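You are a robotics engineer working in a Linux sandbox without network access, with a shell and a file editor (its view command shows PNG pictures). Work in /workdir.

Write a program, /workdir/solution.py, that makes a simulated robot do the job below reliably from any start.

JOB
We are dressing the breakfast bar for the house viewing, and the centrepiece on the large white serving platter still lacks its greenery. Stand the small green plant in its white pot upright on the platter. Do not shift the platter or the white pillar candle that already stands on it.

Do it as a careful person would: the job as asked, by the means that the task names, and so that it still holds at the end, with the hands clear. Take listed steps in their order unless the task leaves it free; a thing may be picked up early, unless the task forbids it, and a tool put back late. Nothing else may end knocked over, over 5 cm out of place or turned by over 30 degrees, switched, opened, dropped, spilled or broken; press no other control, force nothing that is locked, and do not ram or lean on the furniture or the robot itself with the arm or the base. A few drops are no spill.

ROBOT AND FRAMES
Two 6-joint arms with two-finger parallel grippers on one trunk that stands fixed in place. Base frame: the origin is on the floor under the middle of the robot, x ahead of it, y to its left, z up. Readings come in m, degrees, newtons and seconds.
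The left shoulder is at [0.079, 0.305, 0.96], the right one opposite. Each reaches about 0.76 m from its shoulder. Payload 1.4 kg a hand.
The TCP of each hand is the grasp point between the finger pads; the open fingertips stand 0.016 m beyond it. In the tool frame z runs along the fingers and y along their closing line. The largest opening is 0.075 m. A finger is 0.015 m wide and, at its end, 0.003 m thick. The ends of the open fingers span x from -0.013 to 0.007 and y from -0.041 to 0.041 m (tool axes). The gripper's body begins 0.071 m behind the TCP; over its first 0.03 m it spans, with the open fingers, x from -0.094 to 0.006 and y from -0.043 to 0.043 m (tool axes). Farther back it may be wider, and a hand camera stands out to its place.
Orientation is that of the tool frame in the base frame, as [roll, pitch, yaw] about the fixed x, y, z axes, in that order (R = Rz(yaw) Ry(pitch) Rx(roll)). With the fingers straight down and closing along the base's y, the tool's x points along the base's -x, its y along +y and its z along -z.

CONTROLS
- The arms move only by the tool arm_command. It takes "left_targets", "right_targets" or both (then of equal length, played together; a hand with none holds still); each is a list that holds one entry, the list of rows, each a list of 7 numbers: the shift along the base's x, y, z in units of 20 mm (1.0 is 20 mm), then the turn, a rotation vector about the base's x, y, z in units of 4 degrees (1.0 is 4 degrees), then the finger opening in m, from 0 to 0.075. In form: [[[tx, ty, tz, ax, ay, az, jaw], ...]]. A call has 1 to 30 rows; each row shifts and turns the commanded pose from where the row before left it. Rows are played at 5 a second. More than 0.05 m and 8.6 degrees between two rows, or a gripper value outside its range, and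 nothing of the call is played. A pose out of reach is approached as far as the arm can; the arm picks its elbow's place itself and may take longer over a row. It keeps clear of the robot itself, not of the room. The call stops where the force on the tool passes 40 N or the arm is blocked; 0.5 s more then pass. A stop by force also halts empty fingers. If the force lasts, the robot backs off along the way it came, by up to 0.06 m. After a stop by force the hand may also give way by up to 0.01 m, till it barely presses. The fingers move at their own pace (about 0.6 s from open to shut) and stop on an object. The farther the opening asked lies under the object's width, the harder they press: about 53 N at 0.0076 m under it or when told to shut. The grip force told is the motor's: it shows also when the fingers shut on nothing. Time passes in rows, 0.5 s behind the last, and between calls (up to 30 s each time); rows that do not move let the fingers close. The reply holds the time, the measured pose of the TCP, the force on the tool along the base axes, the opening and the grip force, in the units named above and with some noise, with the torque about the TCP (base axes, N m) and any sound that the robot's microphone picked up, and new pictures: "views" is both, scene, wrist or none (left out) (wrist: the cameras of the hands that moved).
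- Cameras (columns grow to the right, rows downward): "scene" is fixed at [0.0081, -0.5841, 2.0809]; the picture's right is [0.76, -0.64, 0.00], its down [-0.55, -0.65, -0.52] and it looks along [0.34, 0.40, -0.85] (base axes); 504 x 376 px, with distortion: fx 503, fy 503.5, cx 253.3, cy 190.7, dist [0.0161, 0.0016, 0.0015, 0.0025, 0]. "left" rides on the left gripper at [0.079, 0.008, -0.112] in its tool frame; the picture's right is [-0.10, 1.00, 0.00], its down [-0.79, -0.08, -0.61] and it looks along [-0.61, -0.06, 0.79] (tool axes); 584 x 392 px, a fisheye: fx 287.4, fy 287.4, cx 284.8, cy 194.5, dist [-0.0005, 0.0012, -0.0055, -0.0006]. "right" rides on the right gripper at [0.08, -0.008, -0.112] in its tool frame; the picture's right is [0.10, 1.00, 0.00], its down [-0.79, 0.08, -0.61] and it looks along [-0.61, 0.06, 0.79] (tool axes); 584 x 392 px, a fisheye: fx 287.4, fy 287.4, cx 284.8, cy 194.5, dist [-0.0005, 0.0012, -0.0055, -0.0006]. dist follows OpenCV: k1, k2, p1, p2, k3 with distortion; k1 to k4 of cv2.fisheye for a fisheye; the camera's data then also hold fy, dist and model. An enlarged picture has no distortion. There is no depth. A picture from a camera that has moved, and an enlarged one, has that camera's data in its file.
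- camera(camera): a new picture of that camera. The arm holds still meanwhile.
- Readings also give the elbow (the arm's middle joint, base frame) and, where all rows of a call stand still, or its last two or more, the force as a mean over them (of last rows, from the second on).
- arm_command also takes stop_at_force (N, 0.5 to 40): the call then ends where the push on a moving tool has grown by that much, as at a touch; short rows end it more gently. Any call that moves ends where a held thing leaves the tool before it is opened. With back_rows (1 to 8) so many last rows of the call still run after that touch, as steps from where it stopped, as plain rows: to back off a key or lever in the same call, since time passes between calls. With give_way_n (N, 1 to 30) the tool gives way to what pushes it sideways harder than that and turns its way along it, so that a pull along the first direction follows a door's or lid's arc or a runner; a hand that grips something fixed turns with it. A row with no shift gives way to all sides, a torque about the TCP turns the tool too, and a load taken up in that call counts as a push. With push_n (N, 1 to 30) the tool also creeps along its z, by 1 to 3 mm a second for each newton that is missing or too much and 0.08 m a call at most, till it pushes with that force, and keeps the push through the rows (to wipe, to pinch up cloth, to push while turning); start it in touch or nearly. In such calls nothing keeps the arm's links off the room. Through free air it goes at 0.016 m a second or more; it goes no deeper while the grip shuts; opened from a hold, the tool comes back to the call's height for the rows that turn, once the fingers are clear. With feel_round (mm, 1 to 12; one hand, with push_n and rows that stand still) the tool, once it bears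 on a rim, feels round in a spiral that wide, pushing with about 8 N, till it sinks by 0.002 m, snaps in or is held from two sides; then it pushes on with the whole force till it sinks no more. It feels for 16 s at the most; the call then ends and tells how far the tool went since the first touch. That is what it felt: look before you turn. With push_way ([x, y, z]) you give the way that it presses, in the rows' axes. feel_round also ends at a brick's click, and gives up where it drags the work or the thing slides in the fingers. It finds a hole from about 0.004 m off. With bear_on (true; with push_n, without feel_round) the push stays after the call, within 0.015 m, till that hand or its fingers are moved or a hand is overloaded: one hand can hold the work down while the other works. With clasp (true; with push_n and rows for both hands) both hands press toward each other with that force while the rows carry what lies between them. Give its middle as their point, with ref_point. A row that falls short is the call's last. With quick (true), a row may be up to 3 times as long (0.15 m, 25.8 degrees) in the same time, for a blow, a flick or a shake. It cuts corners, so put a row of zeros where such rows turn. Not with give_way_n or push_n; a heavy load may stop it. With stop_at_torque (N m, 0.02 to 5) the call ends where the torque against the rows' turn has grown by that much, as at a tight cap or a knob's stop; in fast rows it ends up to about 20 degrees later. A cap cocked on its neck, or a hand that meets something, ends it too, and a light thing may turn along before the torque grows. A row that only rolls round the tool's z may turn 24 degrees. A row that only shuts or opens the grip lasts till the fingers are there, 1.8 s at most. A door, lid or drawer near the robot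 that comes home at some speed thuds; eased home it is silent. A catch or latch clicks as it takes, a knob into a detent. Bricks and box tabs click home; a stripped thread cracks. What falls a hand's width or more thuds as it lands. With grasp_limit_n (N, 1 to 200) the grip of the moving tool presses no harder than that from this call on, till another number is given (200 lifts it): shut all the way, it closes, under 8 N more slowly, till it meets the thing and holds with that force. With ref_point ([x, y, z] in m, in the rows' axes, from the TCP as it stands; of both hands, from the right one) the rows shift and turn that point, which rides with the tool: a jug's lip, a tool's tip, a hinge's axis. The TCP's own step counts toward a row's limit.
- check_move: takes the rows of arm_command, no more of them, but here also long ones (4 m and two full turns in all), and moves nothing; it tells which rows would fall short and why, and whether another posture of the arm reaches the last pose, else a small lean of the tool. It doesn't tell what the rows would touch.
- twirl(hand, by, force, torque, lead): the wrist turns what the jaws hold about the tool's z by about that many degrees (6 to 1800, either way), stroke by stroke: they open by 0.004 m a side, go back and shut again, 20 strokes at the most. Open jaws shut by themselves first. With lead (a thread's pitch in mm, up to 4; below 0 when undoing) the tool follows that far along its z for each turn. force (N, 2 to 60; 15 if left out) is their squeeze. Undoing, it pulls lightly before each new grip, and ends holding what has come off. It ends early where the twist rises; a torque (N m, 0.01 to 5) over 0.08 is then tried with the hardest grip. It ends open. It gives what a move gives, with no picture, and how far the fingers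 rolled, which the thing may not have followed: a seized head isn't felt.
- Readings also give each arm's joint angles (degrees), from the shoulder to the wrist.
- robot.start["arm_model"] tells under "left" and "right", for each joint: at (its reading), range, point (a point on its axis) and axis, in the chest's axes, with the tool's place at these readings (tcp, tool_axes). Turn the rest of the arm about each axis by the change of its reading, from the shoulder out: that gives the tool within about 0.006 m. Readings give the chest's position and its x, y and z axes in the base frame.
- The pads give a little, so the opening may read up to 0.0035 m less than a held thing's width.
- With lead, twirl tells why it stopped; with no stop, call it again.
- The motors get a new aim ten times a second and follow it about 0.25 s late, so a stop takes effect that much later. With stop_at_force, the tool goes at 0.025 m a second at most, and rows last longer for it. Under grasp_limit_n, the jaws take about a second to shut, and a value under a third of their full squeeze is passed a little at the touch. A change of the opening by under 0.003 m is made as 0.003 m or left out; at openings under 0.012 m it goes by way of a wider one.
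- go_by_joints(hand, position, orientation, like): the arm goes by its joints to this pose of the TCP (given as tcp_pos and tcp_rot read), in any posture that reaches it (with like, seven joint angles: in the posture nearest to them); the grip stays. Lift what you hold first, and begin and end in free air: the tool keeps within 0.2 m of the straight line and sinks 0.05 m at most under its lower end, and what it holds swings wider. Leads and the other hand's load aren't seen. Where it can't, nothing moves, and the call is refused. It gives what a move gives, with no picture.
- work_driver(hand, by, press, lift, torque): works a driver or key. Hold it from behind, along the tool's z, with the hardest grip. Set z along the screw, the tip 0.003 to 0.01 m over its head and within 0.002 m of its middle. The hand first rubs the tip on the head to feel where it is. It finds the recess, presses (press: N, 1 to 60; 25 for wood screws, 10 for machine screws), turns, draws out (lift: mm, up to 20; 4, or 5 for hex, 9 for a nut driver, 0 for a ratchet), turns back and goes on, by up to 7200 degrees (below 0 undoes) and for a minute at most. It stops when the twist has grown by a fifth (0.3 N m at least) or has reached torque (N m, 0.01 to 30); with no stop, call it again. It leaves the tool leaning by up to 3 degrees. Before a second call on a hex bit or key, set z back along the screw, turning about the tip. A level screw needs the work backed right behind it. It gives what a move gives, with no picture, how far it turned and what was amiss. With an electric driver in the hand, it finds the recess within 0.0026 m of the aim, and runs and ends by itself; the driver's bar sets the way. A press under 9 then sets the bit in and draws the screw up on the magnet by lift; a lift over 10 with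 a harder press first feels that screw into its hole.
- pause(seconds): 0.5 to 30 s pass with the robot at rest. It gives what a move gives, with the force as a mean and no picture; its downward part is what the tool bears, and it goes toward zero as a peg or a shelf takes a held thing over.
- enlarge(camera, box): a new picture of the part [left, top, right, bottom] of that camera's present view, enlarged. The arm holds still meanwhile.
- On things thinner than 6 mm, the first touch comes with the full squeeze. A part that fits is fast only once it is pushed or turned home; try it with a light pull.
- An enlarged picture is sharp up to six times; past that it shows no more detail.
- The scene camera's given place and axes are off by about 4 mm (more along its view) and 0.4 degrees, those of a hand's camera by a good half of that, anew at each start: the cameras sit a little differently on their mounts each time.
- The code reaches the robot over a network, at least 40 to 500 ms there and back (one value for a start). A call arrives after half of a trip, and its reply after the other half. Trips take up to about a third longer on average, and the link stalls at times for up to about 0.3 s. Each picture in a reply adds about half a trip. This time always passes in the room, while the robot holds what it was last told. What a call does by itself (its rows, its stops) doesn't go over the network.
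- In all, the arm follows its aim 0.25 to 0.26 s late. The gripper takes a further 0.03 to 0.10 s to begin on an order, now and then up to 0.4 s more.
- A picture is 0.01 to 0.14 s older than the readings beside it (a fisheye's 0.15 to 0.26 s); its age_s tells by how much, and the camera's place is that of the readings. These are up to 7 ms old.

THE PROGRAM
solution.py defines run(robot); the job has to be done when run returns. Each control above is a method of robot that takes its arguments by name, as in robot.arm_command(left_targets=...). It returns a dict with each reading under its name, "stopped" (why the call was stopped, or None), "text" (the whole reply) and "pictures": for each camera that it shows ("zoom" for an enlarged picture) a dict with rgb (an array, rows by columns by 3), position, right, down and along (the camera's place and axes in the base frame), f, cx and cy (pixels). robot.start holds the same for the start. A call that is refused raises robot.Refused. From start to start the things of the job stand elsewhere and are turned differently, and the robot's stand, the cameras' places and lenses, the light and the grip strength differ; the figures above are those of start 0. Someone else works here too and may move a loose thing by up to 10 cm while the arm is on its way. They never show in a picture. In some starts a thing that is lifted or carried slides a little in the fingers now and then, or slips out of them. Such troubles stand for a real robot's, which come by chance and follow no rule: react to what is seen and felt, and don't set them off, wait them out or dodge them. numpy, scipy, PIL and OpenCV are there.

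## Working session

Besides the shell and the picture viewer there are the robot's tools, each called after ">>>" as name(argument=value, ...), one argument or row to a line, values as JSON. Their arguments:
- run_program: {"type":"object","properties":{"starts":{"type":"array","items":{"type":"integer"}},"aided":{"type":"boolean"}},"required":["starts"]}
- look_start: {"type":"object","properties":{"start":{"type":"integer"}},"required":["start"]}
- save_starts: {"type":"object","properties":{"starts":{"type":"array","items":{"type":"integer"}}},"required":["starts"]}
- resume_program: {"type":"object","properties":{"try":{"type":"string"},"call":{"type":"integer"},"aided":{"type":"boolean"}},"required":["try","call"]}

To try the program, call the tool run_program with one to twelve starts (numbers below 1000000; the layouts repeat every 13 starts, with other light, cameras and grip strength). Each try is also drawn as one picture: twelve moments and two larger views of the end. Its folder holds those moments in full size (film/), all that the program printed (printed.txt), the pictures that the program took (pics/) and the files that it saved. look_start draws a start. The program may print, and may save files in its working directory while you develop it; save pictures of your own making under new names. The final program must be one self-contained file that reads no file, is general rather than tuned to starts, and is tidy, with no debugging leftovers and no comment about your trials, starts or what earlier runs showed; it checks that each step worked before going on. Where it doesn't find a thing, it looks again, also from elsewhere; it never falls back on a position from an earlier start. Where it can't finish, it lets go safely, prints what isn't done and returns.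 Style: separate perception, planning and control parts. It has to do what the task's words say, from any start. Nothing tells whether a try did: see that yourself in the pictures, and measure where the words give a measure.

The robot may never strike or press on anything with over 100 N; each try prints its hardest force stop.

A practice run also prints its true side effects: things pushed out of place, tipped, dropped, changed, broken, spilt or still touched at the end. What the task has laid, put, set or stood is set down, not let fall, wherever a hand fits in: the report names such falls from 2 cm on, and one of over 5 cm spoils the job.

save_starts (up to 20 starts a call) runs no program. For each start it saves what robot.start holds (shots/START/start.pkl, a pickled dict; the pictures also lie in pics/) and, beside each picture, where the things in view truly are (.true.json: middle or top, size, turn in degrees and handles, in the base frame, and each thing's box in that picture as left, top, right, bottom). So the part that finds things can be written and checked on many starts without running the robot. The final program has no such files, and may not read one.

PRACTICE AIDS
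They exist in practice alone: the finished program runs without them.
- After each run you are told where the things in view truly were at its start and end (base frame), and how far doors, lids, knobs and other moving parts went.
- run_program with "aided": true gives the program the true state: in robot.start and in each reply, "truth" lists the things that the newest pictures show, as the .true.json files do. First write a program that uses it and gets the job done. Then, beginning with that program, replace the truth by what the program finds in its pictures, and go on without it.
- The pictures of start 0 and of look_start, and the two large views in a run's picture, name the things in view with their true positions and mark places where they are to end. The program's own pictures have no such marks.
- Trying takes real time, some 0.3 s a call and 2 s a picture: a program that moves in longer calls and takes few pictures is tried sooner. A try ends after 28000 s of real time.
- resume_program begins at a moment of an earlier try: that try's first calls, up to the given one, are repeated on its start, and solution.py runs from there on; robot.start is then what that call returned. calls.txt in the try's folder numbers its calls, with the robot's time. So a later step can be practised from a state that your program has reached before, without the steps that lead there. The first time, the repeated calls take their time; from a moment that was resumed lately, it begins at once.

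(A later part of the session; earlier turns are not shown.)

```bash
cd /workdir && cat src/d_ctrl.py
```

```text
# ================================================================== control

class Setback(Exception):
    """A step did not go as planned."""


class Arm:
    """One arm.  Its readings are a little off; poses going in and out here are corrected for that.

    The error is modelled as an offset for each joint and a level shift, and is learnt from the hand's camera.
    """

    ERROR_DOUBT = np.array([*np.radians([1.1, 0.8, 0.8, 2.5, 2.5, 2.5]), 0.008, 0.008])
    ERROR_DRIFT = np.array([*np.radians([0.2, 0.2, 0.2, 0.4, 0.4, 0.4]), 0.004, 0.004])
    FRICTION = np.radians([0.17, 0.68, 0.42, 0.26, 0.4, 0.28])    # how far each joint trails its command

    def __init__(self, robot, hand):
        self.robot, self.hand = robot, hand
        self.kinematics = Kinematics(robot.start, hand)
        self.error = np.zeros(8)
        self.error_covariance = np.diag(self.ERROR_DOUBT ** 2)
        self.sag, self.direction = np.zeros(6), np.zeros(6)
        self.jaw = JAW_OPEN
        self._note(robot.start)
        self.aim = self.reading
        self.raised = Pose(at_height(self.reading.p - [0.02, 0, 0], COUNTER_Z + 0.1), self.reading.R)
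        root = self.kinematics.root
        self.home = self.raised.turned(np.radians(np.copysign(28, root[1])) * UP, root)

    def _note(self, reply):
        self.reading = Pose(np.array(reply[f"{self.hand}_tcp_pos"]),
                            Rotation.from_euler("xyz", reply[f"{self.hand}_tcp_rot"], degrees=True).as_matrix())
        self.joints = self.kinematics.solve(self.reading)[0]
        self.gap = reply[f"{self.hand}_finger_gap"]

    def _pose_with(self, joints, error):
        return self.kinematics.pose(joints + error[:6]).shifted([*error[6:], 0])

    @property
    def pose(self):
        return self._pose_with(self.joints, self.error)

    @property
    def is_out(self):
        return flat_distance(self.reading.p, self.home.p) > 0.05 or self.reading.gap_to(self.home)[1] > 20

    def pose_at(self, joints, rise):
        """The pose at these readings, with the shoulder turned further so that the hand rises."""
        radius = flat_distance(self._pose_with(joints, self.error).p, self.kinematics.root)
        return self._pose_with(joints - np.eye(6)[1] * rise / radius, self.error)

    def reach(self, pose):
        """The readings at a pose, and how many degrees the joints have to spare there."""
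        joints, stretch = self.kinematics.solve(pose.shifted([*-self.error[6:], 0]))
        joints = joints - self.error[:6]
        low, high = self.kinematics.limits.T
        return joints, np.minimum(np.degrees(np.minimum(joints - low, high - joints).min(-1)), stretch / 0.002)

    def nearest(self, pose):
        """The pose itself or, where it lies beyond the joints' ranges, the one at their ends."""
        return self._pose_with(self._within_limits(self.reach(pose)[0]), self.error)

    def _within_limits(self, joints):
        return np.clip(joints, *(self.kinematics.limits.T + np.radians([[0.3], [-0.3]])))

    # ---- the hand's camera

    def view(self, picture):
        """A picture of this hand's camera, placed where the hand actually is."""
        pose = self.pose
        correction = pose @ self.reading.inverse()
        moved = dict(picture, position=correction.p + correction.R @ np.array(picture["position"]))
        for axis in ("right", "down", "along"):
            moved[axis] = correction.R @ np.array(picture[axis])
        twists = []
        for nudge in self._error_spread().T:
            change = self._pose_with(self.joints, self.error + 0.01 * nudge) @ pose.inverse()
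            twists.append(100 * np.concatenate([change.p, Rotation.from_matrix(change.R).as_rotvec()]))
        return View(moved, np.array(twists).T)

    def _error_spread(self):
        return np.linalg.cholesky(self.error_covariance + np.diag(self.ERROR_DRIFT ** 2))

    def learn(self, sighting):
        """Improve the error model from a sighting made with this hand's camera."""
        spread = self._error_spread()
        self.error = self.error + spread @ sighting.camera_draw
        self.error_covariance = spread @ sighting.camera_covariance @ spread.T

    # ---- moving

    def _play(self, aims, **options):
        """Send the aims, which are poses as the joints read them, as rows."""
        rows = []
        for aim in aims:
            spin = np.degrees(turn_between(self.aim.R, aim.R))
            rows.append([float(v) for v in (*((aim.p - self.aim.p) / 0.02), *(spin / 4), self.jaw)])
            self.aim = aim
        for first in range(0, len(rows), 30):
            try:
                reply = self.robot.arm_command(**{f"{self.hand}_targets": [rows[first:first + 30]]}, **options)
            except self.robot.Refused as refusal:
                self.aim = self.reading
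                raise Setback(f"a move was refused: {refusal}") from refusal
            self._note(reply)
            if reply["stopped"]:
                self.aim = self.reading
                raise Setback(reply["stopped"])
        distance, angle = self.reading.gap_to(self.aim)
        if distance > 0.03 or angle > 7:
            self.aim = self.reading
            raise Setback(f"the {self.hand} hand did not get where it was sent")

    def follow(self, poses, step=0.025, spin=5.0):
        """Pass through the poses in straight lines, leading each joint by its friction."""
        aims, last, joints, before = [], self.pose, self.joints, self.joints
        for pose in poses:
            distance, angle = last.gap_to(pose)
            count = int(max(1, np.ceil(distance / step - 0.2), np.ceil(angle / spin - 0.2)))
            for i in range(count):
                previous, joints = joints, self.reach(last.towards(pose, (i + 1) / count))[0]
                moving = np.abs(joints - previous) > np.radians(0.02)
                self.direction = np.where(moving, np.sign(joints - previous), self.direction)
                command = self._within_limits(joints + self.direction * self.FRICTION - self.sag)
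                aims += self._split(aims[-1] if aims else self.aim, self.kinematics.pose(command))
            last = pose
        self._play(aims + aims[-1:])
        surprise = np.clip(self.joints - command + self.direction * self.FRICTION - self.sag, -0.01, 0.01)
        moved = np.abs(self.joints - before) > np.radians(0.15)
        self.sag = np.clip(self.sag + np.where(moved, 0.6, 0.3) * surprise, -0.025, 0.025)

    @staticmethod
    def _split(start, end):
        """The end pose, with as many poses before it as keep each row within its limits."""
        distance, angle = start.gap_to(end)
        count = 1 + int(max(distance / 0.045, angle / 8))
        return [start.towards(end, (i + 1) / count) for i in range(count)]

    def settle(self, pose, tolerance=0.002):
        """Make up for what the last move fell short of a pose."""
        for _ in range(2):
            if self.pose.gap_to(pose)[0] > tolerance:
                self.follow([pose], step=0.004)

    def set_jaw(self, opening, **options):
        self.jaw = min(opening, JAW_OPEN)
        self._play([self.aim] * 4, **options)

    @property
    def holds_pot(self):
        return self.jaw == 0 and 2 * FOOT_RADIUS < self.gap < 2 * LIP_RADIUS + 0.004


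class Load:
    """The plant in a hand.  The leaves hide the pot, but show how it sits between the fingers."""

    # The crown looks lower in the hand's picture the farther the plant has tipped forward: shares, and degrees.
    TIPPING = (0.2, 0.31, 0.47, 0.65, 1.0, 1.1), (115.0, 80.0, 45.0, 32.0, 0.0, -9.0)

    def __init__(self, arm, plant, crown_before, view):
        """From the plant as it stood, its crown as seen before the fingers shut, and a view after that."""
        tool = arm.pose
        self.arm, self.joints, self.level = arm, arm.joints, tool.p[2]
        self.grip = grip_on(plant, tool)
        self.up = self.grip.R @ tool.R[2]
        held = held_plant(tool, self.grip)
        under_leaves = (view.eye - held.foot) @ held.axis > PLANT_HEIGHT + 0.03
        self.crown = sight_crown(view, held) if under_leaves else None
        if self.crown and crown_before:
            pushed = (self.crown.offset - crown_before.offset) @ unit(np.cross(held.axis, tool.R[:, 1]))
            slid = np.clip(0.5 * pushed, -0.006, 0.006)
            tipped = np.degrees((pushed - slid) / (CROWN_HEIGHT - self.grip.p[2]))
            self.grip = self._tipped(self.grip, np.clip(tipped, -15, 15)).shifted([-slid, 0, 0])
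        self.first_grip = self.grip

    @staticmethod
    def _tipped(grip, angle):
        return grip.turned([0, -np.radians(angle), 0], (grip.p[2] + 0.004) * UP)

    def update(self, view):
        """Follow the plant's tipping, and what the arm has learnt about the height at which it took hold."""
        grip = self.first_grip.shifted((self.arm.pose_at(self.joints, 0.0).p[2] - self.level) * self.up)
        if self.crown:
            crown = sight_crown(view, held_plant(self.arm.pose, self.first_grip))
            grip = self._tipped(grip, np.interp(crown.height / self.crown.height if crown else 0.0, *self.TIPPING))
        self.grip = grip
```

```bash
cd /workdir && cat src/e_job.py; cat dev/trace.py; cat mk.sh; cat dev/t11.py
```

```text
# ================================================================== the job

class CannotFinish(Exception):
    """There is no way left to do the job."""


class Job:
    """Finds the things, then carries the plant, stage by stage, until it is seen standing on the platter."""

    MOST_ATTEMPTS = 24
    MOST_LEGS = 30

    def __init__(self, robot):
        self.arms = [Arm(robot, hand) for hand in HANDS]
        self.cameras = Cameras(robot, self.arms)
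        self.surface = self.planner = None
        self.last_place = None      # where the plant was last known to be
        self.misreadings = []       # sightings that a closer look did not bear out
        self.failed_picks = []
        self.engaged = None         # the move of a hand that has its fingers at the plant
        self.load = None

    def do(self):
        for arm in self.arms:
            arm.follow([arm.raised, arm.home])
        self.surface = Surface(*self.find_platter())
        plant = self.find_plant()
        self.surface.trinkets = find_trinkets(self.cameras.picture("scene"), plant)
        self.planner = Planner(self.arms, self.surface)
        for _ in range(self.MOST_ATTEMPTS):
            try:
                if self.carry_on(plant or self.find_plant()):
                    return
            except Setback as setback:
                print(f"Trying again: {setback}.")
                with suppress(Setback):
                    self.let_go()
            plant = None
        raise CannotFinish("the plant could not be brought there")

    def carry_on(self, plant):
        """Bring the plant one stage on; tells whether it then stands on the platter."""
        if not self.surface.is_served(plant):
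            self.take_up(plant)
            move = self.put_down()
            plant = move.plant
            if not (self.surface.is_served(plant) and self.cameras.shows_standing(move.arm.hand, plant)):
                return False
        self.park()
        return self.cameras.shows_standing("scene", plant)

    # ---- searching

    def viewpoints(self):
        """The cameras to search with, one after another; the arms move in between to give new views."""
        yield "scene"
        if out := [arm.hand for arm in self.arms if arm.is_out]:
            yield from out
            self.park()
            yield "scene"
        for arm in self.arms:
            for pose in lookouts(arm):
                self.travel(arm, pose)
                yield arm.hand

    def find_platter(self):
        for camera in self.viewpoints():
            if found := self.cameras.search_platter(camera):
                return found
        raise CannotFinish("the platter with the candle was not found")

    def unlikeliness(self, plant):
        """What speaks against a sighting: being far from the last known place, or like an earlier misreading."""
        middle = plant.at(0.05)
        far = 0.0 if self.last_place is None else max(flat_distance(middle, self.last_place) - 0.13, 0.0)
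        return far + 0.1 * sum(np.linalg.norm(middle - wrong.at(0.05)) < 0.015 and plant.axis @ wrong.axis > 0.95
                               for wrong in self.misreadings)

    def find_plant(self):
        sightings = []
        for camera in self.viewpoints():
            if sighting := self.cameras.search_plant(camera, self.surface.floor, self.unlikeliness):
                if sighting.sure:
                    return sighting.thing
                sightings.append(sighting)
        if not sightings:
            raise CannotFinish("the plant was not found")
        return max(sightings, key=lambda sighting: sighting.score + 0.2 * sighting.matched).thing

    def check_platter(self, arm):
        """Line the hand up with the platter's rim; if that is not where it was, look for the platter again."""
        if flat_distance(arm.pose.p, self.surface.platter.top) > 0.17:
            return
        if not self.cameras.recheck_platter(arm, self.surface.platter):
            found = self.cameras.search_platter("scene")
            if found and flat_distance(found[0].top, self.surface.platter.top) > 0.02:
                self.surface.platter, self.surface.candle = found
                self.planner = Planner(self.arms, self.surface)

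    # ---- moving the empty hands

    def travel(self, arm, goal):
        """Take one open hand to a pose over the counter; the other one makes room first."""
        self.park(but=arm)
        arm.jaw = JAW_OPEN
        arm.follow(travel_route(arm, goal))

    def park(self, but=None):
        for arm in self.arms:
            if arm is not but and arm.is_out:
                arm.follow(travel_route(arm, arm.home))

    def let_go(self):
        """Lower what is still carried, open the fingers gently, and back them away from the plant."""
        if not self.engaged:
            return
        arm, axis, load = self.engaged.arm, self.engaged.plant.axis, self.load
        self.engaged = self.load = None
        if load:
            self.last_place = arm.pose.p
        with suppress(Setback):
            if load and arm.holds_pot:
                axis = held_plant(arm.pose, load.grip).axis
                headroom = self.planner.headroom(arm.pose, load.grip, self.surface.things)
                if headroom > 0.004:
                    arm.follow([arm.pose.shifted(-headroom * UP)], step=0.005)
                arm.set_jaw(arm.gap + 0.007)
        arm.set_jaw(JAW_OPEN)
        arm.follow(self.planner.way_in(Move(arm, arm.pose, Plant(arm.pose.p, axis), 0.0))[::-1], step=0.01)

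    # ---- taking the plant up

    def line_up(self, plant):
        """Bring a hand before the plant, and refine the hold until it has been checked from close by."""
        move, looked, earlier_failures = None, None, list(self.failed_picks)
        for _ in range(6):
            move = self.planner.pick(plant, earlier_failures, move)
            if move is None:
                self.misreadings.append(plant)
                raise Setback("the plant seems to be out of reach")
            self.failed_picks = [*earlier_failures, move]     # until it has succeeded
            arm = move.arm
            distance, angle = arm.pose.gap_to(move.near_look)
            if looked is arm and distance < 0.02 and angle < 12:
                return move
            if looked is arm and distance < 0.09 and angle < 25:
                arm.follow([move.near_look], step=0.015)
            else:
                self.travel(arm, move.far_look)
            seen = self.cameras.recheck_plant(arm, plant, 0.003 if looked is arm else 0.006)
            if seen is None:
                self.misreadings.append(plant)
                raise Setback("the plant is not where it was seen")
            plant, looked, self.last_place = seen, arm, seen.at(0.05)
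        raise Setback("no steady hold was found")

    def take_up(self, plant):
        """Reach in under the leaves and pinch the pot."""
        self.last_place = plant.at(0.05) if self.last_place is None else self.last_place
        move = self.line_up(plant)
        arm, way = move.arm, self.planner.way_in(move)
        self.engaged = move
        arm.follow(way[:-4], step=0.012)
        view = self.cameras.picture(arm.hand)
        crown = sight_crown(view, move.plant)
        in_view = view.shows(view.pixel(move.plant.at(CROWN_HEIGHT)), margin=40)
        if in_view and (crown is None or np.linalg.norm(crown.offset) > 0.025):
            raise Setback("the plant has moved")
        arm.follow(way[-4:], step=0.007)
        arm.settle(move.hold)
        arm.set_jaw(0.0, grasp_limit_n=GRIP_FORCE)
        if not arm.holds_pot:
            raise Setback("the fingers missed the pot")
        self.load = Load(arm, move.plant, crown, self.cameras.picture(arm.hand))
        self.failed_picks, self.misreadings = [], []

    # ---- putting it down

    def check_load(self):
        """Make sure that the pot is still held, and see how; returns the grip."""
        arm = self.load.arm
        if not arm.holds_pot:
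            raise Setback("the pot has slipped out")
        self.load.update(self.cameras.picture(arm.hand))
        return self.load.grip

    def put_down(self):
        """Carry the plant in short legs to the best place for the way it is held, and set it down there."""
        arm, grip, move = self.load.arm, self.load.grip, None
        for _ in range(self.MOST_LEGS):
            move = self.planner.put(arm, grip, move)
            if move is None:
                raise Setback("the plant cannot be set down as it is held")
            way = self.planner.carry_route(arm, grip, move.hold)
            arrived = flat_distance(arm.pose.p, move.hold.p) < 0.015 and arm.pose.gap_to(move.hold)[1] < 10
            if arrived:
                arm.follow([move.hold.shifted(0.008 * UP)], step=0.008)
                arm.follow([move.hold.shifted(-0.004 * UP)], step=0.004)
            else:
                arm.follow(way[:min(8, len(way) - 3)] if len(way) > 6 else way, step=0.015)
                self.check_platter(arm)
            before, grip = grip, self.check_load()
            if arrived and before.gap_to(grip)[1] < 12:
                self.let_go()
                return move
        raise Setback("the carry did not come to an end")


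def run(robot):
    job = Job(robot)
    try:
        job.do()
        print("Done: the plant stands on the platter.")
    except (CannotFinish, Setback) as reason:
        print(f"Not done: the plant does not stand on the platter, because {reason}.")
        with suppress(Setback):
            job.let_go()
            job.park()

import pickle
np.set_printoptions(precision=1,suppress=True,linewidth=170)
_T={'truth':None,'clock':0}
def _thing(T,name):
    for t in T or []:
        if name in t['name'] and 'goal' not in t['name']: return t
class _Spy:
    def __init__(s,r): s._r=r; s.start=r.start; s.Refused=r.Refused; _T['truth']=r.start.get('truth')
    def __getattr__(s,n):
        f=getattr(s._r,n)
        def g(**k):
            r=f(**k); _T['n']=_T.get('n',0)+1
            if 'clock' in r: _T['clock']=r['clock']; _T['r']=r
            if r.get('pictures'): _T['truth']=r.get('truth')
            return r
        return g
def _tr(arm=None):
    t=_thing(_T['truth'],'small pot')
    if not t: return ''
    c=np.array(t['centre'])
    if t['tilt']<30: c=c-.008*level(np.array(t['yaw']))
    return ' | true %.0f %.0f z%.0f yaw %d tilt %d'%(*(c[:2]*1000),(c[2]-.955)*1000,t['yaw'],t['tilt'])
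def _p(*a):
    with open('trace.txt','a') as f: print('%3d %3.0fs'%(_T.get('n',0),_T['clock']),*a,file=f)
_pr=print
def print(*a,**k):
    _pr(*a,**k)
    if not k: _p('>>>',*a)
def _pl(p): return '(%.0f %.0f) tilt %.0f/%.0f'%(*(p.at(.055)[:2]*1000),p.tilt,heading_of(p.axis))
def _g(g): return 'lean %.0f h %.0f s %.0f'%(np.degrees(np.arctan2(-g.R[2,2],g.R[0,2])),g.p[2]*1000,-g.p[0]*1000)
def _m(m):
    if not m: return 'none'
    q,sl=m.arm.reach(m.hold); z=m.hold.R[:,2]
    return '%s %s hd %.0f roll %.0f slack %.0f cost %.1f %s'%(m.arm.hand[0],_g(grip_on(m.plant,m.hold)),heading_of(z),np.degrees(np.arcsin(m.hold.R[2,1])),sl,m.cost,_pl(m.plant))
def _wrap(owner,name,fmt):
    f=owner[name] if isinstance(owner,dict) else getattr(owner,name)
    def g(*a,**k):
        r=f(*a,**k); t=fmt(r,*a,**k)
        if t: _p(name,t)
        return r
    if isinstance(owner,dict): owner[name]=g
    else: setattr(owner,name,g)
_G=globals()
_wrap(_G,'sight_plant',lambda r,v,g,*a,**k:'%.2f %.2f n%d '%(r.score,r.matched,len(g))+_pl(r.thing)+_tr())
_wrap(_G,'sight_platter',lambda r,*a:'%.2f %.2f '%(r.score,r.matched)+str(r.thing.top[:2]*1000))
_wrap(_G,'sight_candle',lambda r,v,p:'%.2f '%r[1]+str((r[0].top-p.top)[:2]*1000))
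_wrap(_G,'sight_crown',lambda r,*a:str(r and '%s w%.2f h%.2f'%(r.offset*1000,r.width,r.height))+_tr())
_wrap(_G,'find_trinkets',lambda r,*a:str([tuple((t.top[:2]*1000).round().astype(int).tolist()) for t in r]))
_wrap(Planner,'pick',lambda r,*a:_m(r))
_wrap(Planner,'put',lambda r,s,arm,g,*a:'[%s] '%_g(g)+_m(r))
_wrap(Arm,'learn',lambda r,a,s:'%s %s'%(np.degrees(a.error[:6]),a.error[6:]*1000))
_wrap(Arm,'set_jaw',lambda r,a,*x,**k:'gap %.1f'%(a.gap*1000))
_lg=Job.let_go
def _let(j):
    if j.engaged: a=j.engaged.arm; _p('release',_tr(),'lag %.1f'%((a.reading.p-a.aim.p)[2]*1000),'F',np.round(_T['r'].get(a.hand+'_force',0)))
    _lg(j)
Job.let_go=_let
_wrap(Arm,'settle',lambda r,a,p,*x:'miss %s %.1f'%((a.pose.p-p.p)*1000,a.pose.gap_to(p)[1])+' F %s'%np.round(_T['r'][a.hand+'_force']))
def _ov(r,view,outline,pivot,spread,shift,reaches):
    if view._doubt is None: return
    tw=spread@r[0]; Q=turn(tw[3:]); P=pivot+tw[:3]+(outline(pivot+(view.eye-pivot-tw[:3])@Q)[0]-pivot)@Q.T
    im=np.ascontiguousarray(view.rgb[:,:,::-1]).copy()
    for u in view.pixel(P): cv2.circle(im,(int(round(u[0])),int(round(u[1]))),1,(0,0,255),-1)
    _T['k']=_T.get('k',0)+1; cv2.imwrite('ov%03d_%02d.png'%(_T['n'],_T['k']),im)
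_wrap(_G,'fit_edges',_ov)
_run=run
def run(robot): _run(_Spy(robot))
def _vd(v): return dict(rgb=v.rgb,position=v.eye,right=v.axes[0],down=v.axes[1],along=v.axes[2],f=v.focal[0],fy=v.focal[1],cx=v.centre[0],cy=v.centre[1],dist=v.dist,model='fisheye' if v.fisheye else None)
_D=[]
def _dump(kind,**k):
    _D.append(dict(kind=kind,n=_T.get('n',0),truth=_thing(_T['truth'],'small pot'),**k))
    with open('dump.pkl','ab') as f: pickle.dump(_D[-1],f)
_wrap(_G,'sight_crown',lambda r,v,p:_dump('crown',view=_vd(v),foot=p.foot,axis=p.axis))
_wrap(Load,'__init__',lambda r,l,a,p,*x:_dump('load',tool=(a.pose.p,a.pose.R),foot=p.foot,axis=p.axis,gap=a.gap))
_wrap(Load,'update',lambda r,l,v:_dump('held',view=_vd(v),tool=(l.arm.pose.p,l.arm.pose.R),grip=(l.grip.p,l.grip.R),gap=l.arm.gap) or 'gap %.1f dz %.1f tilt %.0f'%(l.arm.gap*1000,(l.arm.pose_at(l.joints,0).p[2]-l.level)*1000,held_plant(l.arm.pose,l.grip).tilt))
#!/bin/bash
cd /workdir; if [ -n "$1" ]; then cat src/*.py $(for n in "$@"; do echo dev/$n.py; done) > solution.py; else cat src/*.py > solution.py; fi; python3 -m py_compile solution.py
from lib import *
for n in range(13):
    arms,S,pl=world(n); t0=time.time(); P=Planner(arms,S); t1=time.time()
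    print(n,'table %.1fs'%(t1-t0),len(P.places),len(P.grip_costs),'finite',np.isfinite(P.to_go).mean().round(2))
    for k in range(3):
        t0=time.time(); m=P.pick(pl)
        if not m: print('   none'); break
        t1=time.time(); m.arm.joints=m.arm.reach(m.hold)[0]; u=P.put(m.arm,grip_on(pl,m.hold))
        print('   pick',mtxt(m),'%.1fs'%(t1-t0)); print('   put ',mtxt(u),'gap %.0f'%(1000*S.clearance(u.hold.points(HAND_POINTS),.003)),'cand %.0f'%(1000*flat_distance(u.plant.foot,S.candle.top)),'%.1fs'%(time.time()-t1))
        pl=u.plant
        if pl.foot[2]>.904 and pl.tilt<1: break
```

```bash
cd /workdir && sed -i 's/S.clearance(u.hold.points(HAND_POINTS),.003)/S.clearance(u.hold.points(HAND_POINTS),.003,S.things)/' dev/t11.py && cd dev && python3 t11.py; cd .. && ./mk.sh trace
```

```text
0 table 4.3s 110 90 finite 1.0
   pick l lean 49 h 39 s 4 hd 25 pitch 48 roll 10 j6 -115 slack 2 cost 21.7 at (0.649 0.072) tilt 0/0 0.2s
   put  l lean 49 h 39 s 4 hd 36 pitch 49 roll 0 j6 -100 slack 18 cost 8.1 at (0.505 0.040) tilt 0/0 gap 15 cand 266 0.5s
   pick r lean 52 h 36 s 4 hd -24 pitch 52 roll 0 j6 -108 slack 9 cost 9.0 at (0.505 0.040) tilt 0/0 0.4s
   put  r lean 52 h 36 s 4 hd -44 pitch 52 roll 0 j6 -104 slack 14 cost 0.8 at (0.563 -0.116) tilt 0/0 gap 5 cand 102 0.2s
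1 table 3.9s 110 90 finite 1.0
   pick l lean 52 h 35 s 4 hd -55 pitch 51 roll -10 j6 115 slack 2 cost 16.6 at (0.677 0.184) tilt 0/0 0.2s
   put  l lean 52 h 36 s 4 hd -87 pitch 52 roll -4 j6 112 slack 6 cost 2.1 at (0.556 -0.018) tilt 0/0 gap 6 cand 101 0.2s
2 table 4.8s 110 90 finite 1.0
   pick l lean 49 h 38 s 4 hd -96 pitch 49 roll 0 j6 84 slack 28 cost 9.3 at (0.416 0.145) tilt 0/0 0.5s
   put  l lean 49 h 39 s 4 hd -95 pitch 49 roll -4 j6 109 slack 8 cost 1.9 at (0.513 -0.066) tilt 0/0 gap 6 cand 102 0.2s
3 table 4.3s 110 90 finite 1.0
   pick r lean 46 h 42 s 4 hd -20 pitch 46 roll 0 j6 -106 slack 12 cost 8.7 at (0.451 0.054) tilt 0/0 0.5s
   put  r lean 49 h 43 s 2 hd -48 pitch 49 roll 0 j6 -105 slack 13 cost 1.1 at (0.556 -0.168) tilt 0/0 gap 7 cand 101 0.3s
4 table 3.7s 110 90 finite 1.0
   pick l lean 52 h 34 s 4 hd -72 pitch 52 roll 0 j6 88 slack 25 cost 10.6 at (0.494 0.306) tilt 0/0 0.3s
   put  l lean 52 h 35 s 4 hd -87 pitch 52 roll -4 j6 112 slack 6 cost 2.5 at (0.556 -0.018) tilt 0/0 gap 5 cand 101 0.1s
5 table 3.8s 110 90 finite 1.0
   pick r lean 49 h 38 s 4 hd -10 pitch 49 roll -5 j6 -109 slack 9 cost 10.1 at (0.471 0.115) tilt 0/0 0.4s
   put  r lean 52 h 39 s 2 hd -44 pitch 52 roll 0 j6 -104 slack 14 cost 1.1 at (0.556 -0.118) tilt 0/0 gap 8 cand 101 0.2s
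6 table 4.7s 110 90 finite 1.0
   pick r lean 46 h 42 s 4 hd -19 pitch 46 roll -5 j6 -113 slack 5 cost 10.8 at (0.556 0.047) tilt 0/0 0.2s
   put  r lean 49 h 43 s 2 hd -52 pitch 49 roll 0 j6 -95 slack 23 cost 1.2 at (0.513 -0.166) tilt 0/0 gap 7 cand 102 0.3s
7 table 3.9s 110 90 finite 1.0
   pick l lean 43 h 40 s 4 hd -80 pitch 43 roll 0 j6 103 slack 15 cost 13.5 at (0.546 0.153) tilt 0/0 0.3s
   put  l lean 43 h 40 s 4 hd -92 pitch 43 roll 0 j6 106 slack 12 cost 7.8 at (0.505 0.040) tilt 0/0 gap 6 cand 266 0.4s
   pick r lean 52 h 36 s 4 hd -24 pitch 52 roll 0 j6 -108 slack 10 cost 9.0 at (0.505 0.040) tilt 0/0 0.3s
   put  r lean 52 h 36 s 4 hd -44 pitch 52 roll 0 j6 -104 slack 14 cost 0.8 at (0.563 -0.116) tilt 0/0 gap 5 cand 102 0.2s
8 table 4.0s 110 90 finite 1.0
   pick r lean 46 h 42 s 4 hd -24 pitch 46 roll 0 j6 -107 slack 11 cost 8.7 at (0.488 0.029) tilt 0/0 0.4s
   put  r lean 49 h 43 s 2 hd -48 pitch 49 roll 0 j6 -105 slack 13 cost 1.1 at (0.556 -0.168) tilt 0/0 gap 7 cand 101 0.2s
9 table 4.1s 110 90 finite 1.0
   pick r lean 49 h 38 s 4 hd -24 pitch 49 roll 0 j6 -105 slack 13 cost 8.5 at (0.472 0.027) tilt 0/0 0.4s
   put  r lean 52 h 39 s 2 hd -56 pitch 52 roll 0 j6 -102 slack 16 cost 1.0 at (0.570 -0.216) tilt 0/0 gap 8 cand 102 0.2s
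10 table 3.7s 110 90 finite 1.0
   pick r lean 49 h 40 s 4 hd -12 pitch 49 roll 0 j6 -109 slack 9 cost 9.6 at (0.434 0.127) tilt 0/0 0.5s
   put  r lean 52 h 41 s 2 hd -36 pitch 52 roll 0 j6 -109 slack 9 cost 1.0 at (0.563 -0.066) tilt 0/0 gap 6 cand 102 0.1s
11 table 3.8s 110 90 finite 1.0
   pick l lean 43 h 40 s 4 hd 56 pitch 43 roll 0 j6 -95 slack 23 cost 13.4 at (0.517 0.210) tilt 0/0 0.3s
   put  l lean 43 h 40 s 4 hd 40 pitch 43 roll 0 j6 -93 slack 25 cost 7.9 at (0.470 0.080) tilt 0/0 gap 6 cand 314 0.4s
   pick r lean 46 h 42 s 4 hd -20 pitch 46 roll 0 j6 -106 slack 11 cost 9.1 at (0.470 0.080) tilt 0/0 0.4s
   put  r lean 49 h 43 s 2 hd -44 pitch 49 roll 0 j6 -104 slack 14 cost 1.1 at (0.556 -0.118) tilt 0/0 gap 7 cand 101 0.2s
12 table 4.0s 110 90 finite 1.0
   pick r lean 49 h 38 s 4 hd -14 pitch 49 roll -5 j6 -114 slack 4 cost 10.9 at (0.534 0.070) tilt 0/0 0.3s
   put  r lean 52 h 39 s 2 hd -56 pitch 52 roll 0 j6 -102 slack 16 cost 1.0 at (0.570 -0.216) tilt 0/0 gap 8 cand 102 0.2s
```

>>> run_program(
  starts=[101,109,110,8,1,111,112,113,114,115,117,118],
  aided=true,
)

```text
start 101: the program ran to its end; ended at 118 s after 52 calls; force stops 0; side effects: none; picture: runs/025_start101/film.png
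truly, at the start (base frame, m): small pot plant middle [0.433, 0.135, 0.955], turned 95.0 degrees; serving platter middle [0.57, -0.12, 0.912], turned -90.0 degrees; pillar candle middle [0.57, -0.168, 0.964], turned -90.0 degrees; coaster middle [0.66, 0.36, 0.903], turned -90.0 degrees; tealight middle [0.66, 0.24, 0.908], turned -90.0 degrees; bar cupboard right door middle [0.388, 0.244, 0.492], turned to 0.0 degrees (shut 0.0, open 92.0); teaspoon middle [0.715, 0.51, 0.907], turned -82.0 degrees
truly, at the end (base frame, m): small pot plant middle [0.536, -0.085, 0.96], turned 67.0 degrees; serving platter middle [0.57, -0.12, 0.912], turned -90.0 degrees; pillar candle middle [0.57, -0.168, 0.964], turned -90.0 degrees
truly, parts that move: bar cupboard right door turns from 0 (shut) to 92 (open) degrees: 0 at the start, 0 to 0 on the way, 0 at the end
Trying again: the plant is not where it was seen.
Done: the plant stands on the platter.

start 109: the program ran to its end; ended at 178 s after 94 calls; force stops 0; side effects: none; picture: runs/025_start109/film.png
truly, at the start (base frame, m): small pot plant middle [0.479, 0.115, 0.955], turned 0.0 degrees; serving platter middle [0.57, -0.17, 0.912], turned -90.0 degrees; pillar candle middle [0.57, -0.218, 0.964], turned -90.0 degrees; coaster middle [0.66, 0.31, 0.903], turned -90.0 degrees; tealight middle [0.66, 0.19, 0.908], turned -90.0 degrees; teaspoon middle [0.715, 0.46, 0.907], turned -82.0 degrees; bar cupboard right door middle [0.388, 0.194, 0.492], turned to 0.0 degrees (shut 0.0, open 92.0)
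truly, at the end (base frame, m): small pot plant middle [0.565, -0.118, 0.96], turned -29.0 degrees; serving platter middle [0.57, -0.17, 0.912], turned -90.0 degrees; pillar candle middle [0.57, -0.218, 0.964], turned -90.0 degrees
truly, parts that move: bar cupboard right door turns from 0 (shut) to 92 (open) degrees: 0 at the start, 0 to 0 on the way, 0 at the end
Trying again: the plant is not where it was seen.
Trying again: stopped in row 8 (right hand): the held thing left the tool; the commanded pose is now the measured one.
Done: the plant stands on the platter.

start 110: the program ran to its end; ended at 79 s after 41 calls; force stops 0; side effects: none; picture: runs/025_start110/film.png
truly, at the start (base frame, m): small pot plant middle [0.548, 0.048, 0.955], turned 170.0 degrees; serving platter middle [0.52, -0.22, 0.912], turned -90.0 degrees; pillar candle middle [0.52, -0.268, 0.964], turned -90.0 degrees; coaster middle [0.61, 0.26, 0.903], turned -90.0 degrees; tealight middle [0.61, 0.14, 0.908], turned -90.0 degrees; teaspoon middle [0.665, 0.41, 0.907], turned -82.0 degrees
truly, at the end (base frame, m): small pot plant middle [0.504, -0.171, 0.96], turned 140.0 degrees; serving platter middle [0.52, -0.22, 0.912], turned -90.0 degrees; pillar candle middle [0.52, -0.268, 0.964], turned -90.0 degrees; coaster middle [0.61, 0.26, 0.903], turned -90.0 degrees; tealight middle [0.61, 0.14, 0.908], turned -90.0 degrees
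Done: the plant stands on the platter.

start 8: the program ran to its end; ended at 943 s after 428 calls; force stops 0; side effects: none; picture: runs/025_start8/film.png
truly, at the start (base frame, m): small pot plant middle [0.481, 0.025, 0.955], turned -147.0 degrees; serving platter middle [0.57, -0.22, 0.912], turned -90.0 degrees; pillar candle middle [0.57, -0.268, 0.964], turned -90.0 degrees; coaster middle [0.66, 0.26, 0.903], turned -90.0 degrees; teaspoon middle [0.715, 0.41, 0.907], turned -82.0 degrees; tealight middle [0.66, 0.14, 0.908], turned -90.0 degrees
truly, at the end (base frame, m): small pot plant middle [0.559, -0.176, 0.96], turned 180.0 degrees; serving platter middle [0.57, -0.22, 0.912], turned -90.0 degrees; pillar candle middle [0.571, -0.267, 0.964], turned -93.0 degrees
Trying again: the plant is not where it was seen.
Trying again: stopped in row 6 (right hand): the held thing left the tool; the commanded pose is now the measured one.
Trying again: the plant is not where it was seen.
Trying again: stopped in row 7 (right hand): the held thing left the tool; the commanded pose is now the measured one.
Trying again: the plant is not where it was seen.
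Trying again: the plant seems to be out of reach.
Trying again: the plant is not where it was seen.
Trying again: the plant is not where it was seen.
Trying again: the plant is not where it was seen.
Trying again: the plant seems to be out of reach.
Trying again: the plant is not where it was seen.
Trying again: the plant seems to be out of reach.
Trying again: the plant seems to be out of reach.
Trying again: the plant seems to be out of reach.
Trying again: the plant is not where it was seen.
Trying again: stopped in row 7 (right hand): the held thing left the tool; the commanded pose is now the measured one.
Trying again: the plant is not where it was seen.
Trying again: the plant has moved.
Trying again: the plant has moved.
Trying again: the plant is not where it was seen.
Trying again: the plant has moved.
Trying again: the plant has moved.
Done: the plant stands on the platter.

start 1: the program ran to its end; ended at 302 s after 166 calls; force stops 0; side effects: none; picture: runs/025_start1/film.png
truly, at the start (base frame, m): small pot plant middle [0.669, 0.183, 0.955], turned -171.0 degrees; serving platter middle [0.57, -0.07, 0.912], turned -90.0 degrees; pillar candle middle [0.57, -0.118, 0.964], turned -90.0 degrees; coaster middle [0.66, 0.41, 0.903], turned -90.0 degrees; tealight middle [0.66, 0.29, 0.908], turned -90.0 degrees; bar cupboard right door middle [0.388, 0.294, 0.492], turned to 0.0 degrees (shut 0.0, open 92.0)
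truly, at the end (base frame, m): small pot plant middle [0.549, -0.019, 0.96], turned 170.0 degrees; serving platter middle [0.571, -0.073, 0.912], turned -90.0 degrees; pillar candle middle [0.571, -0.121, 0.964], turned -90.0 degrees
truly, parts that move: bar cupboard right door turns from 0 (shut) to 92 (open) degrees: 0 at the start, 0 to 0 on the way, 0 at the end
Trying again: stopped in row 4 (left hand): the held thing left the tool; the commanded pose is now the measured one.
Trying again: the left hand did not get where it was sent.
Trying again: stopped in row 3 (left hand): the held thing left the tool; the commanded pose is now the measured one.
Trying again: the fingers missed the pot.
Trying again: the fingers missed the pot.
Done: the plant stands on the platter.

start 111: the program ran to its end; ended at 105 s after 66 calls; force stops 0; side effects: none; picture: runs/025_start111/film.png
truly, at the start (base frame, m): small pot plant middle [0.547, 0.161, 0.955], turned 84.0 degrees; serving platter middle [0.57, -0.17, 0.912], turned -90.0 degrees; pillar candle middle [0.57, -0.218, 0.964], turned -90.0 degrees; tealight middle [0.66, 0.19, 0.908], turned -90.0 degrees; coaster middle [0.66, 0.31, 0.903], turned -90.0 degrees; bar cupboard right door middle [0.388, 0.194, 0.492], turned to 0.0 degrees (shut 0.0, open 92.0)
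truly, at the end (base frame, m): small pot plant middle [0.549, -0.135, 0.96], turned -130.0 degrees; serving platter middle [0.57, -0.17, 0.912], turned -90.0 degrees; pillar candle middle [0.57, -0.218, 0.964], turned -90.0 degrees; coaster middle [0.66, 0.31, 0.903], turned -90.0 degrees; tealight middle [0.66, 0.19, 0.908], turned -90.0 degrees
truly, parts that move: bar cupboard right door turns from 0 (shut) to 92 (open) degrees: 0 at the start, 0 to 0 on the way, 0 at the end
Trying again: the plant is not where it was seen.
Done: the plant stands on the platter.

start 112: the program ran to its end; ended at 105 s after 52 calls; force stops 0; side effects: none; picture: runs/025_start112/film.png
truly, at the start (base frame, m): small pot plant middle [0.481, 0.025, 0.955], turned -147.0 degrees; serving platter middle [0.57, -0.22, 0.912], turned -90.0 degrees; pillar candle middle [0.57, -0.268, 0.964], turned -90.0 degrees; coaster middle [0.66, 0.26, 0.903], turned -90.0 degrees; teaspoon middle [0.715, 0.41, 0.907], turned -82.0 degrees; tealight middle [0.66, 0.14, 0.908], turned -90.0 degrees
truly, at the end (base frame, m): small pot plant middle [0.552, -0.168, 0.96], turned 178.0 degrees; serving platter middle [0.57, -0.22, 0.912], turned -90.0 degrees; pillar candle middle [0.57, -0.268, 0.964], turned -90.0 degrees
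Trying again: stopped in row 9 (right hand): the held thing left the tool; the commanded pose is now the measured one.
Done: the plant stands on the platter.

start 113: the program ran to its end; ended at 72 s after 39 calls; force stops 0; side effects: none; picture: runs/025_start113/film.png
truly, at the start (base frame, m): small pot plant middle [0.472, 0.019, 0.955], turned -92.0 degrees; serving platter middle [0.57, -0.27, 0.912], turned -90.0 degrees; pillar candle middle [0.57, -0.318, 0.964], turned -90.0 degrees; coaster middle [0.66, 0.21, 0.903], turned -90.0 degrees; teaspoon middle [0.715, 0.36, 0.907], turned -82.0 degrees; bar cupboard left door middle [0.388, 0.544, 0.492], turned to 0.0 degrees (shut 0.0, open 92.0)
truly, at the end (base frame, m): small pot plant middle [0.551, -0.226, 0.96], turned -122.0 degrees; serving platter middle [0.57, -0.27, 0.912], turned -90.0 degrees; pillar candle middle [0.57, -0.318, 0.964], turned -90.0 degrees
truly, parts that move: bar cupboard left door turns from 0 (shut) to 92 (open) degrees: 0 at the start, 0 to 0 on the way, 0 at the end
Done: the plant stands on the platter.

start 114: the program ran to its end; ended at 88 s after 41 calls; force stops 0; side effects: none; picture: runs/025_start114/film.png
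truly, at the start (base frame, m): small pot plant middle [0.433, 0.135, 0.955], turned 95.0 degrees; serving platter middle [0.57, -0.12, 0.912], turned -90.0 degrees; pillar candle middle [0.57, -0.168, 0.964], turned -90.0 degrees; coaster middle [0.66, 0.36, 0.903], turned -90.0 degrees; tealight middle [0.66, 0.24, 0.908], turned -90.0 degrees; bar cupboard right door middle [0.388, 0.244, 0.492], turned to 0.0 degrees (shut 0.0, open 92.0); teaspoon middle [0.715, 0.51, 0.907], turned -82.0 degrees
truly, at the end (base frame, m): small pot plant middle [0.555, -0.072, 0.96], turned 81.0 degrees; serving platter middle [0.57, -0.12, 0.912], turned -90.0 degrees; pillar candle middle [0.57, -0.168, 0.964], turned -90.0 degrees
truly, parts that move: bar cupboard right door turns from 0 (shut) to 92 (open) degrees: 0 at the start, 0 to 0 on the way, 0 at the end
Done: the plant stands on the platter.

start 115: the program ran to its end; ended at 396 s after 218 calls; force stops 0; side effects: none; picture: runs/025_start115/film.png
truly, at the start (base frame, m): small pot plant middle [0.515, 0.202, 0.955], turned -106.0 degrees; serving platter middle [0.57, -0.17, 0.912], turned -90.0 degrees; pillar candle middle [0.57, -0.218, 0.964], turned -90.0 degrees; coaster middle [0.66, 0.31, 0.903], turned -90.0 degrees; tealight middle [0.66, 0.19, 0.908], turned -90.0 degrees; teaspoon middle [0.715, 0.46, 0.907], turned -82.0 degrees; bar cupboard right door middle [0.388, 0.194, 0.492], turned to 0.0 degrees (shut 0.0, open 92.0)
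truly, at the end (base frame, m): small pot plant middle [0.548, -0.114, 0.96], turned 172.0 degrees; serving platter middle [0.57, -0.17, 0.912], turned -90.0 degrees; pillar candle middle [0.565, -0.22, 0.964], turned -94.0 degrees
truly, parts that move: bar cupboard right door turns from 0 (shut) to 92 (open) degrees: 0 at the start, 0 to 0 on the way, 0 at the end
Trying again: the plant is not where it was seen.
Trying again: the plant cannot be set down as it is held.
Trying again: the plant is not where it was seen.
Trying again: the plant seems to be out of reach.
Trying again: the plant seems to be out of reach.
Trying again: the plant seems to be out of reach.
Trying again: the plant is not where it was seen.
Trying again: the right hand did not get where it was sent.
Trying again: stopped in row 6 (right hand): the held thing left the tool; the commanded pose is now the measured one.
Done: the plant stands on the platter.

start 117: the program ran to its end; ended at 184 s after 95 calls; force stops 0; side effects: none; picture: runs/025_start117/film.png
truly, at the start (base frame, m): small pot plant middle [0.641, 0.074, 0.955], turned 164.0 degrees; serving platter middle [0.57, -0.17, 0.912], turned -90.0 degrees; pillar candle middle [0.57, -0.218, 0.964], turned -90.0 degrees; coaster middle [0.66, 0.31, 0.903], turned -90.0 degrees; tealight middle [0.66, 0.19, 0.908], turned -90.0 degrees; teaspoon middle [0.715, 0.46, 0.907], turned -82.0 degrees; bar cupboard right door middle [0.388, 0.194, 0.492], turned to 0.0 degrees (shut 0.0, open 92.0)
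truly, at the end (base frame, m): small pot plant middle [0.568, -0.124, 0.96], turned -145.0 degrees; serving platter middle [0.57, -0.17, 0.912], turned -90.0 degrees; pillar candle middle [0.57, -0.218, 0.964], turned -90.0 degrees
truly, parts that move: bar cupboard right door turns from 0 (shut) to 92 (open) degrees: 0 at the start, 0 to 0 on the way, 0 at the end
Trying again: the plant is not where it was seen.
Done: the plant stands on the platter.

start 118: the program ran to its end; ended at 67 s after 42 calls; force stops 0; side effects: none; picture: runs/025_start118/film.png
truly, at the start (base frame, m): small pot plant middle [0.669, 0.183, 0.955], turned -171.0 degrees; serving platter middle [0.57, -0.07, 0.912], turned -90.0 degrees; pillar candle middle [0.57, -0.118, 0.964], turned -90.0 degrees; coaster middle [0.66, 0.41, 0.903], turned -90.0 degrees; tealight middle [0.66, 0.29, 0.908], turned -90.0 degrees; bar cupboard right door middle [0.388, 0.294, 0.492], turned to 0.0 degrees (shut 0.0, open 92.0)
truly, at the end (base frame, m): small pot plant middle [0.551, -0.022, 0.96], turned 161.0 degrees; serving platter middle [0.57, -0.07, 0.912], turned -90.0 degrees; pillar candle middle [0.57, -0.118, 0.964], turned -90.0 degrees
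truly, parts that move: bar cupboard right door turns from 0 (shut) to 92 (open) degrees: 0 at the start, 0 to 0 on the way, 0 at the end
Done: the plant stands on the platter.
```

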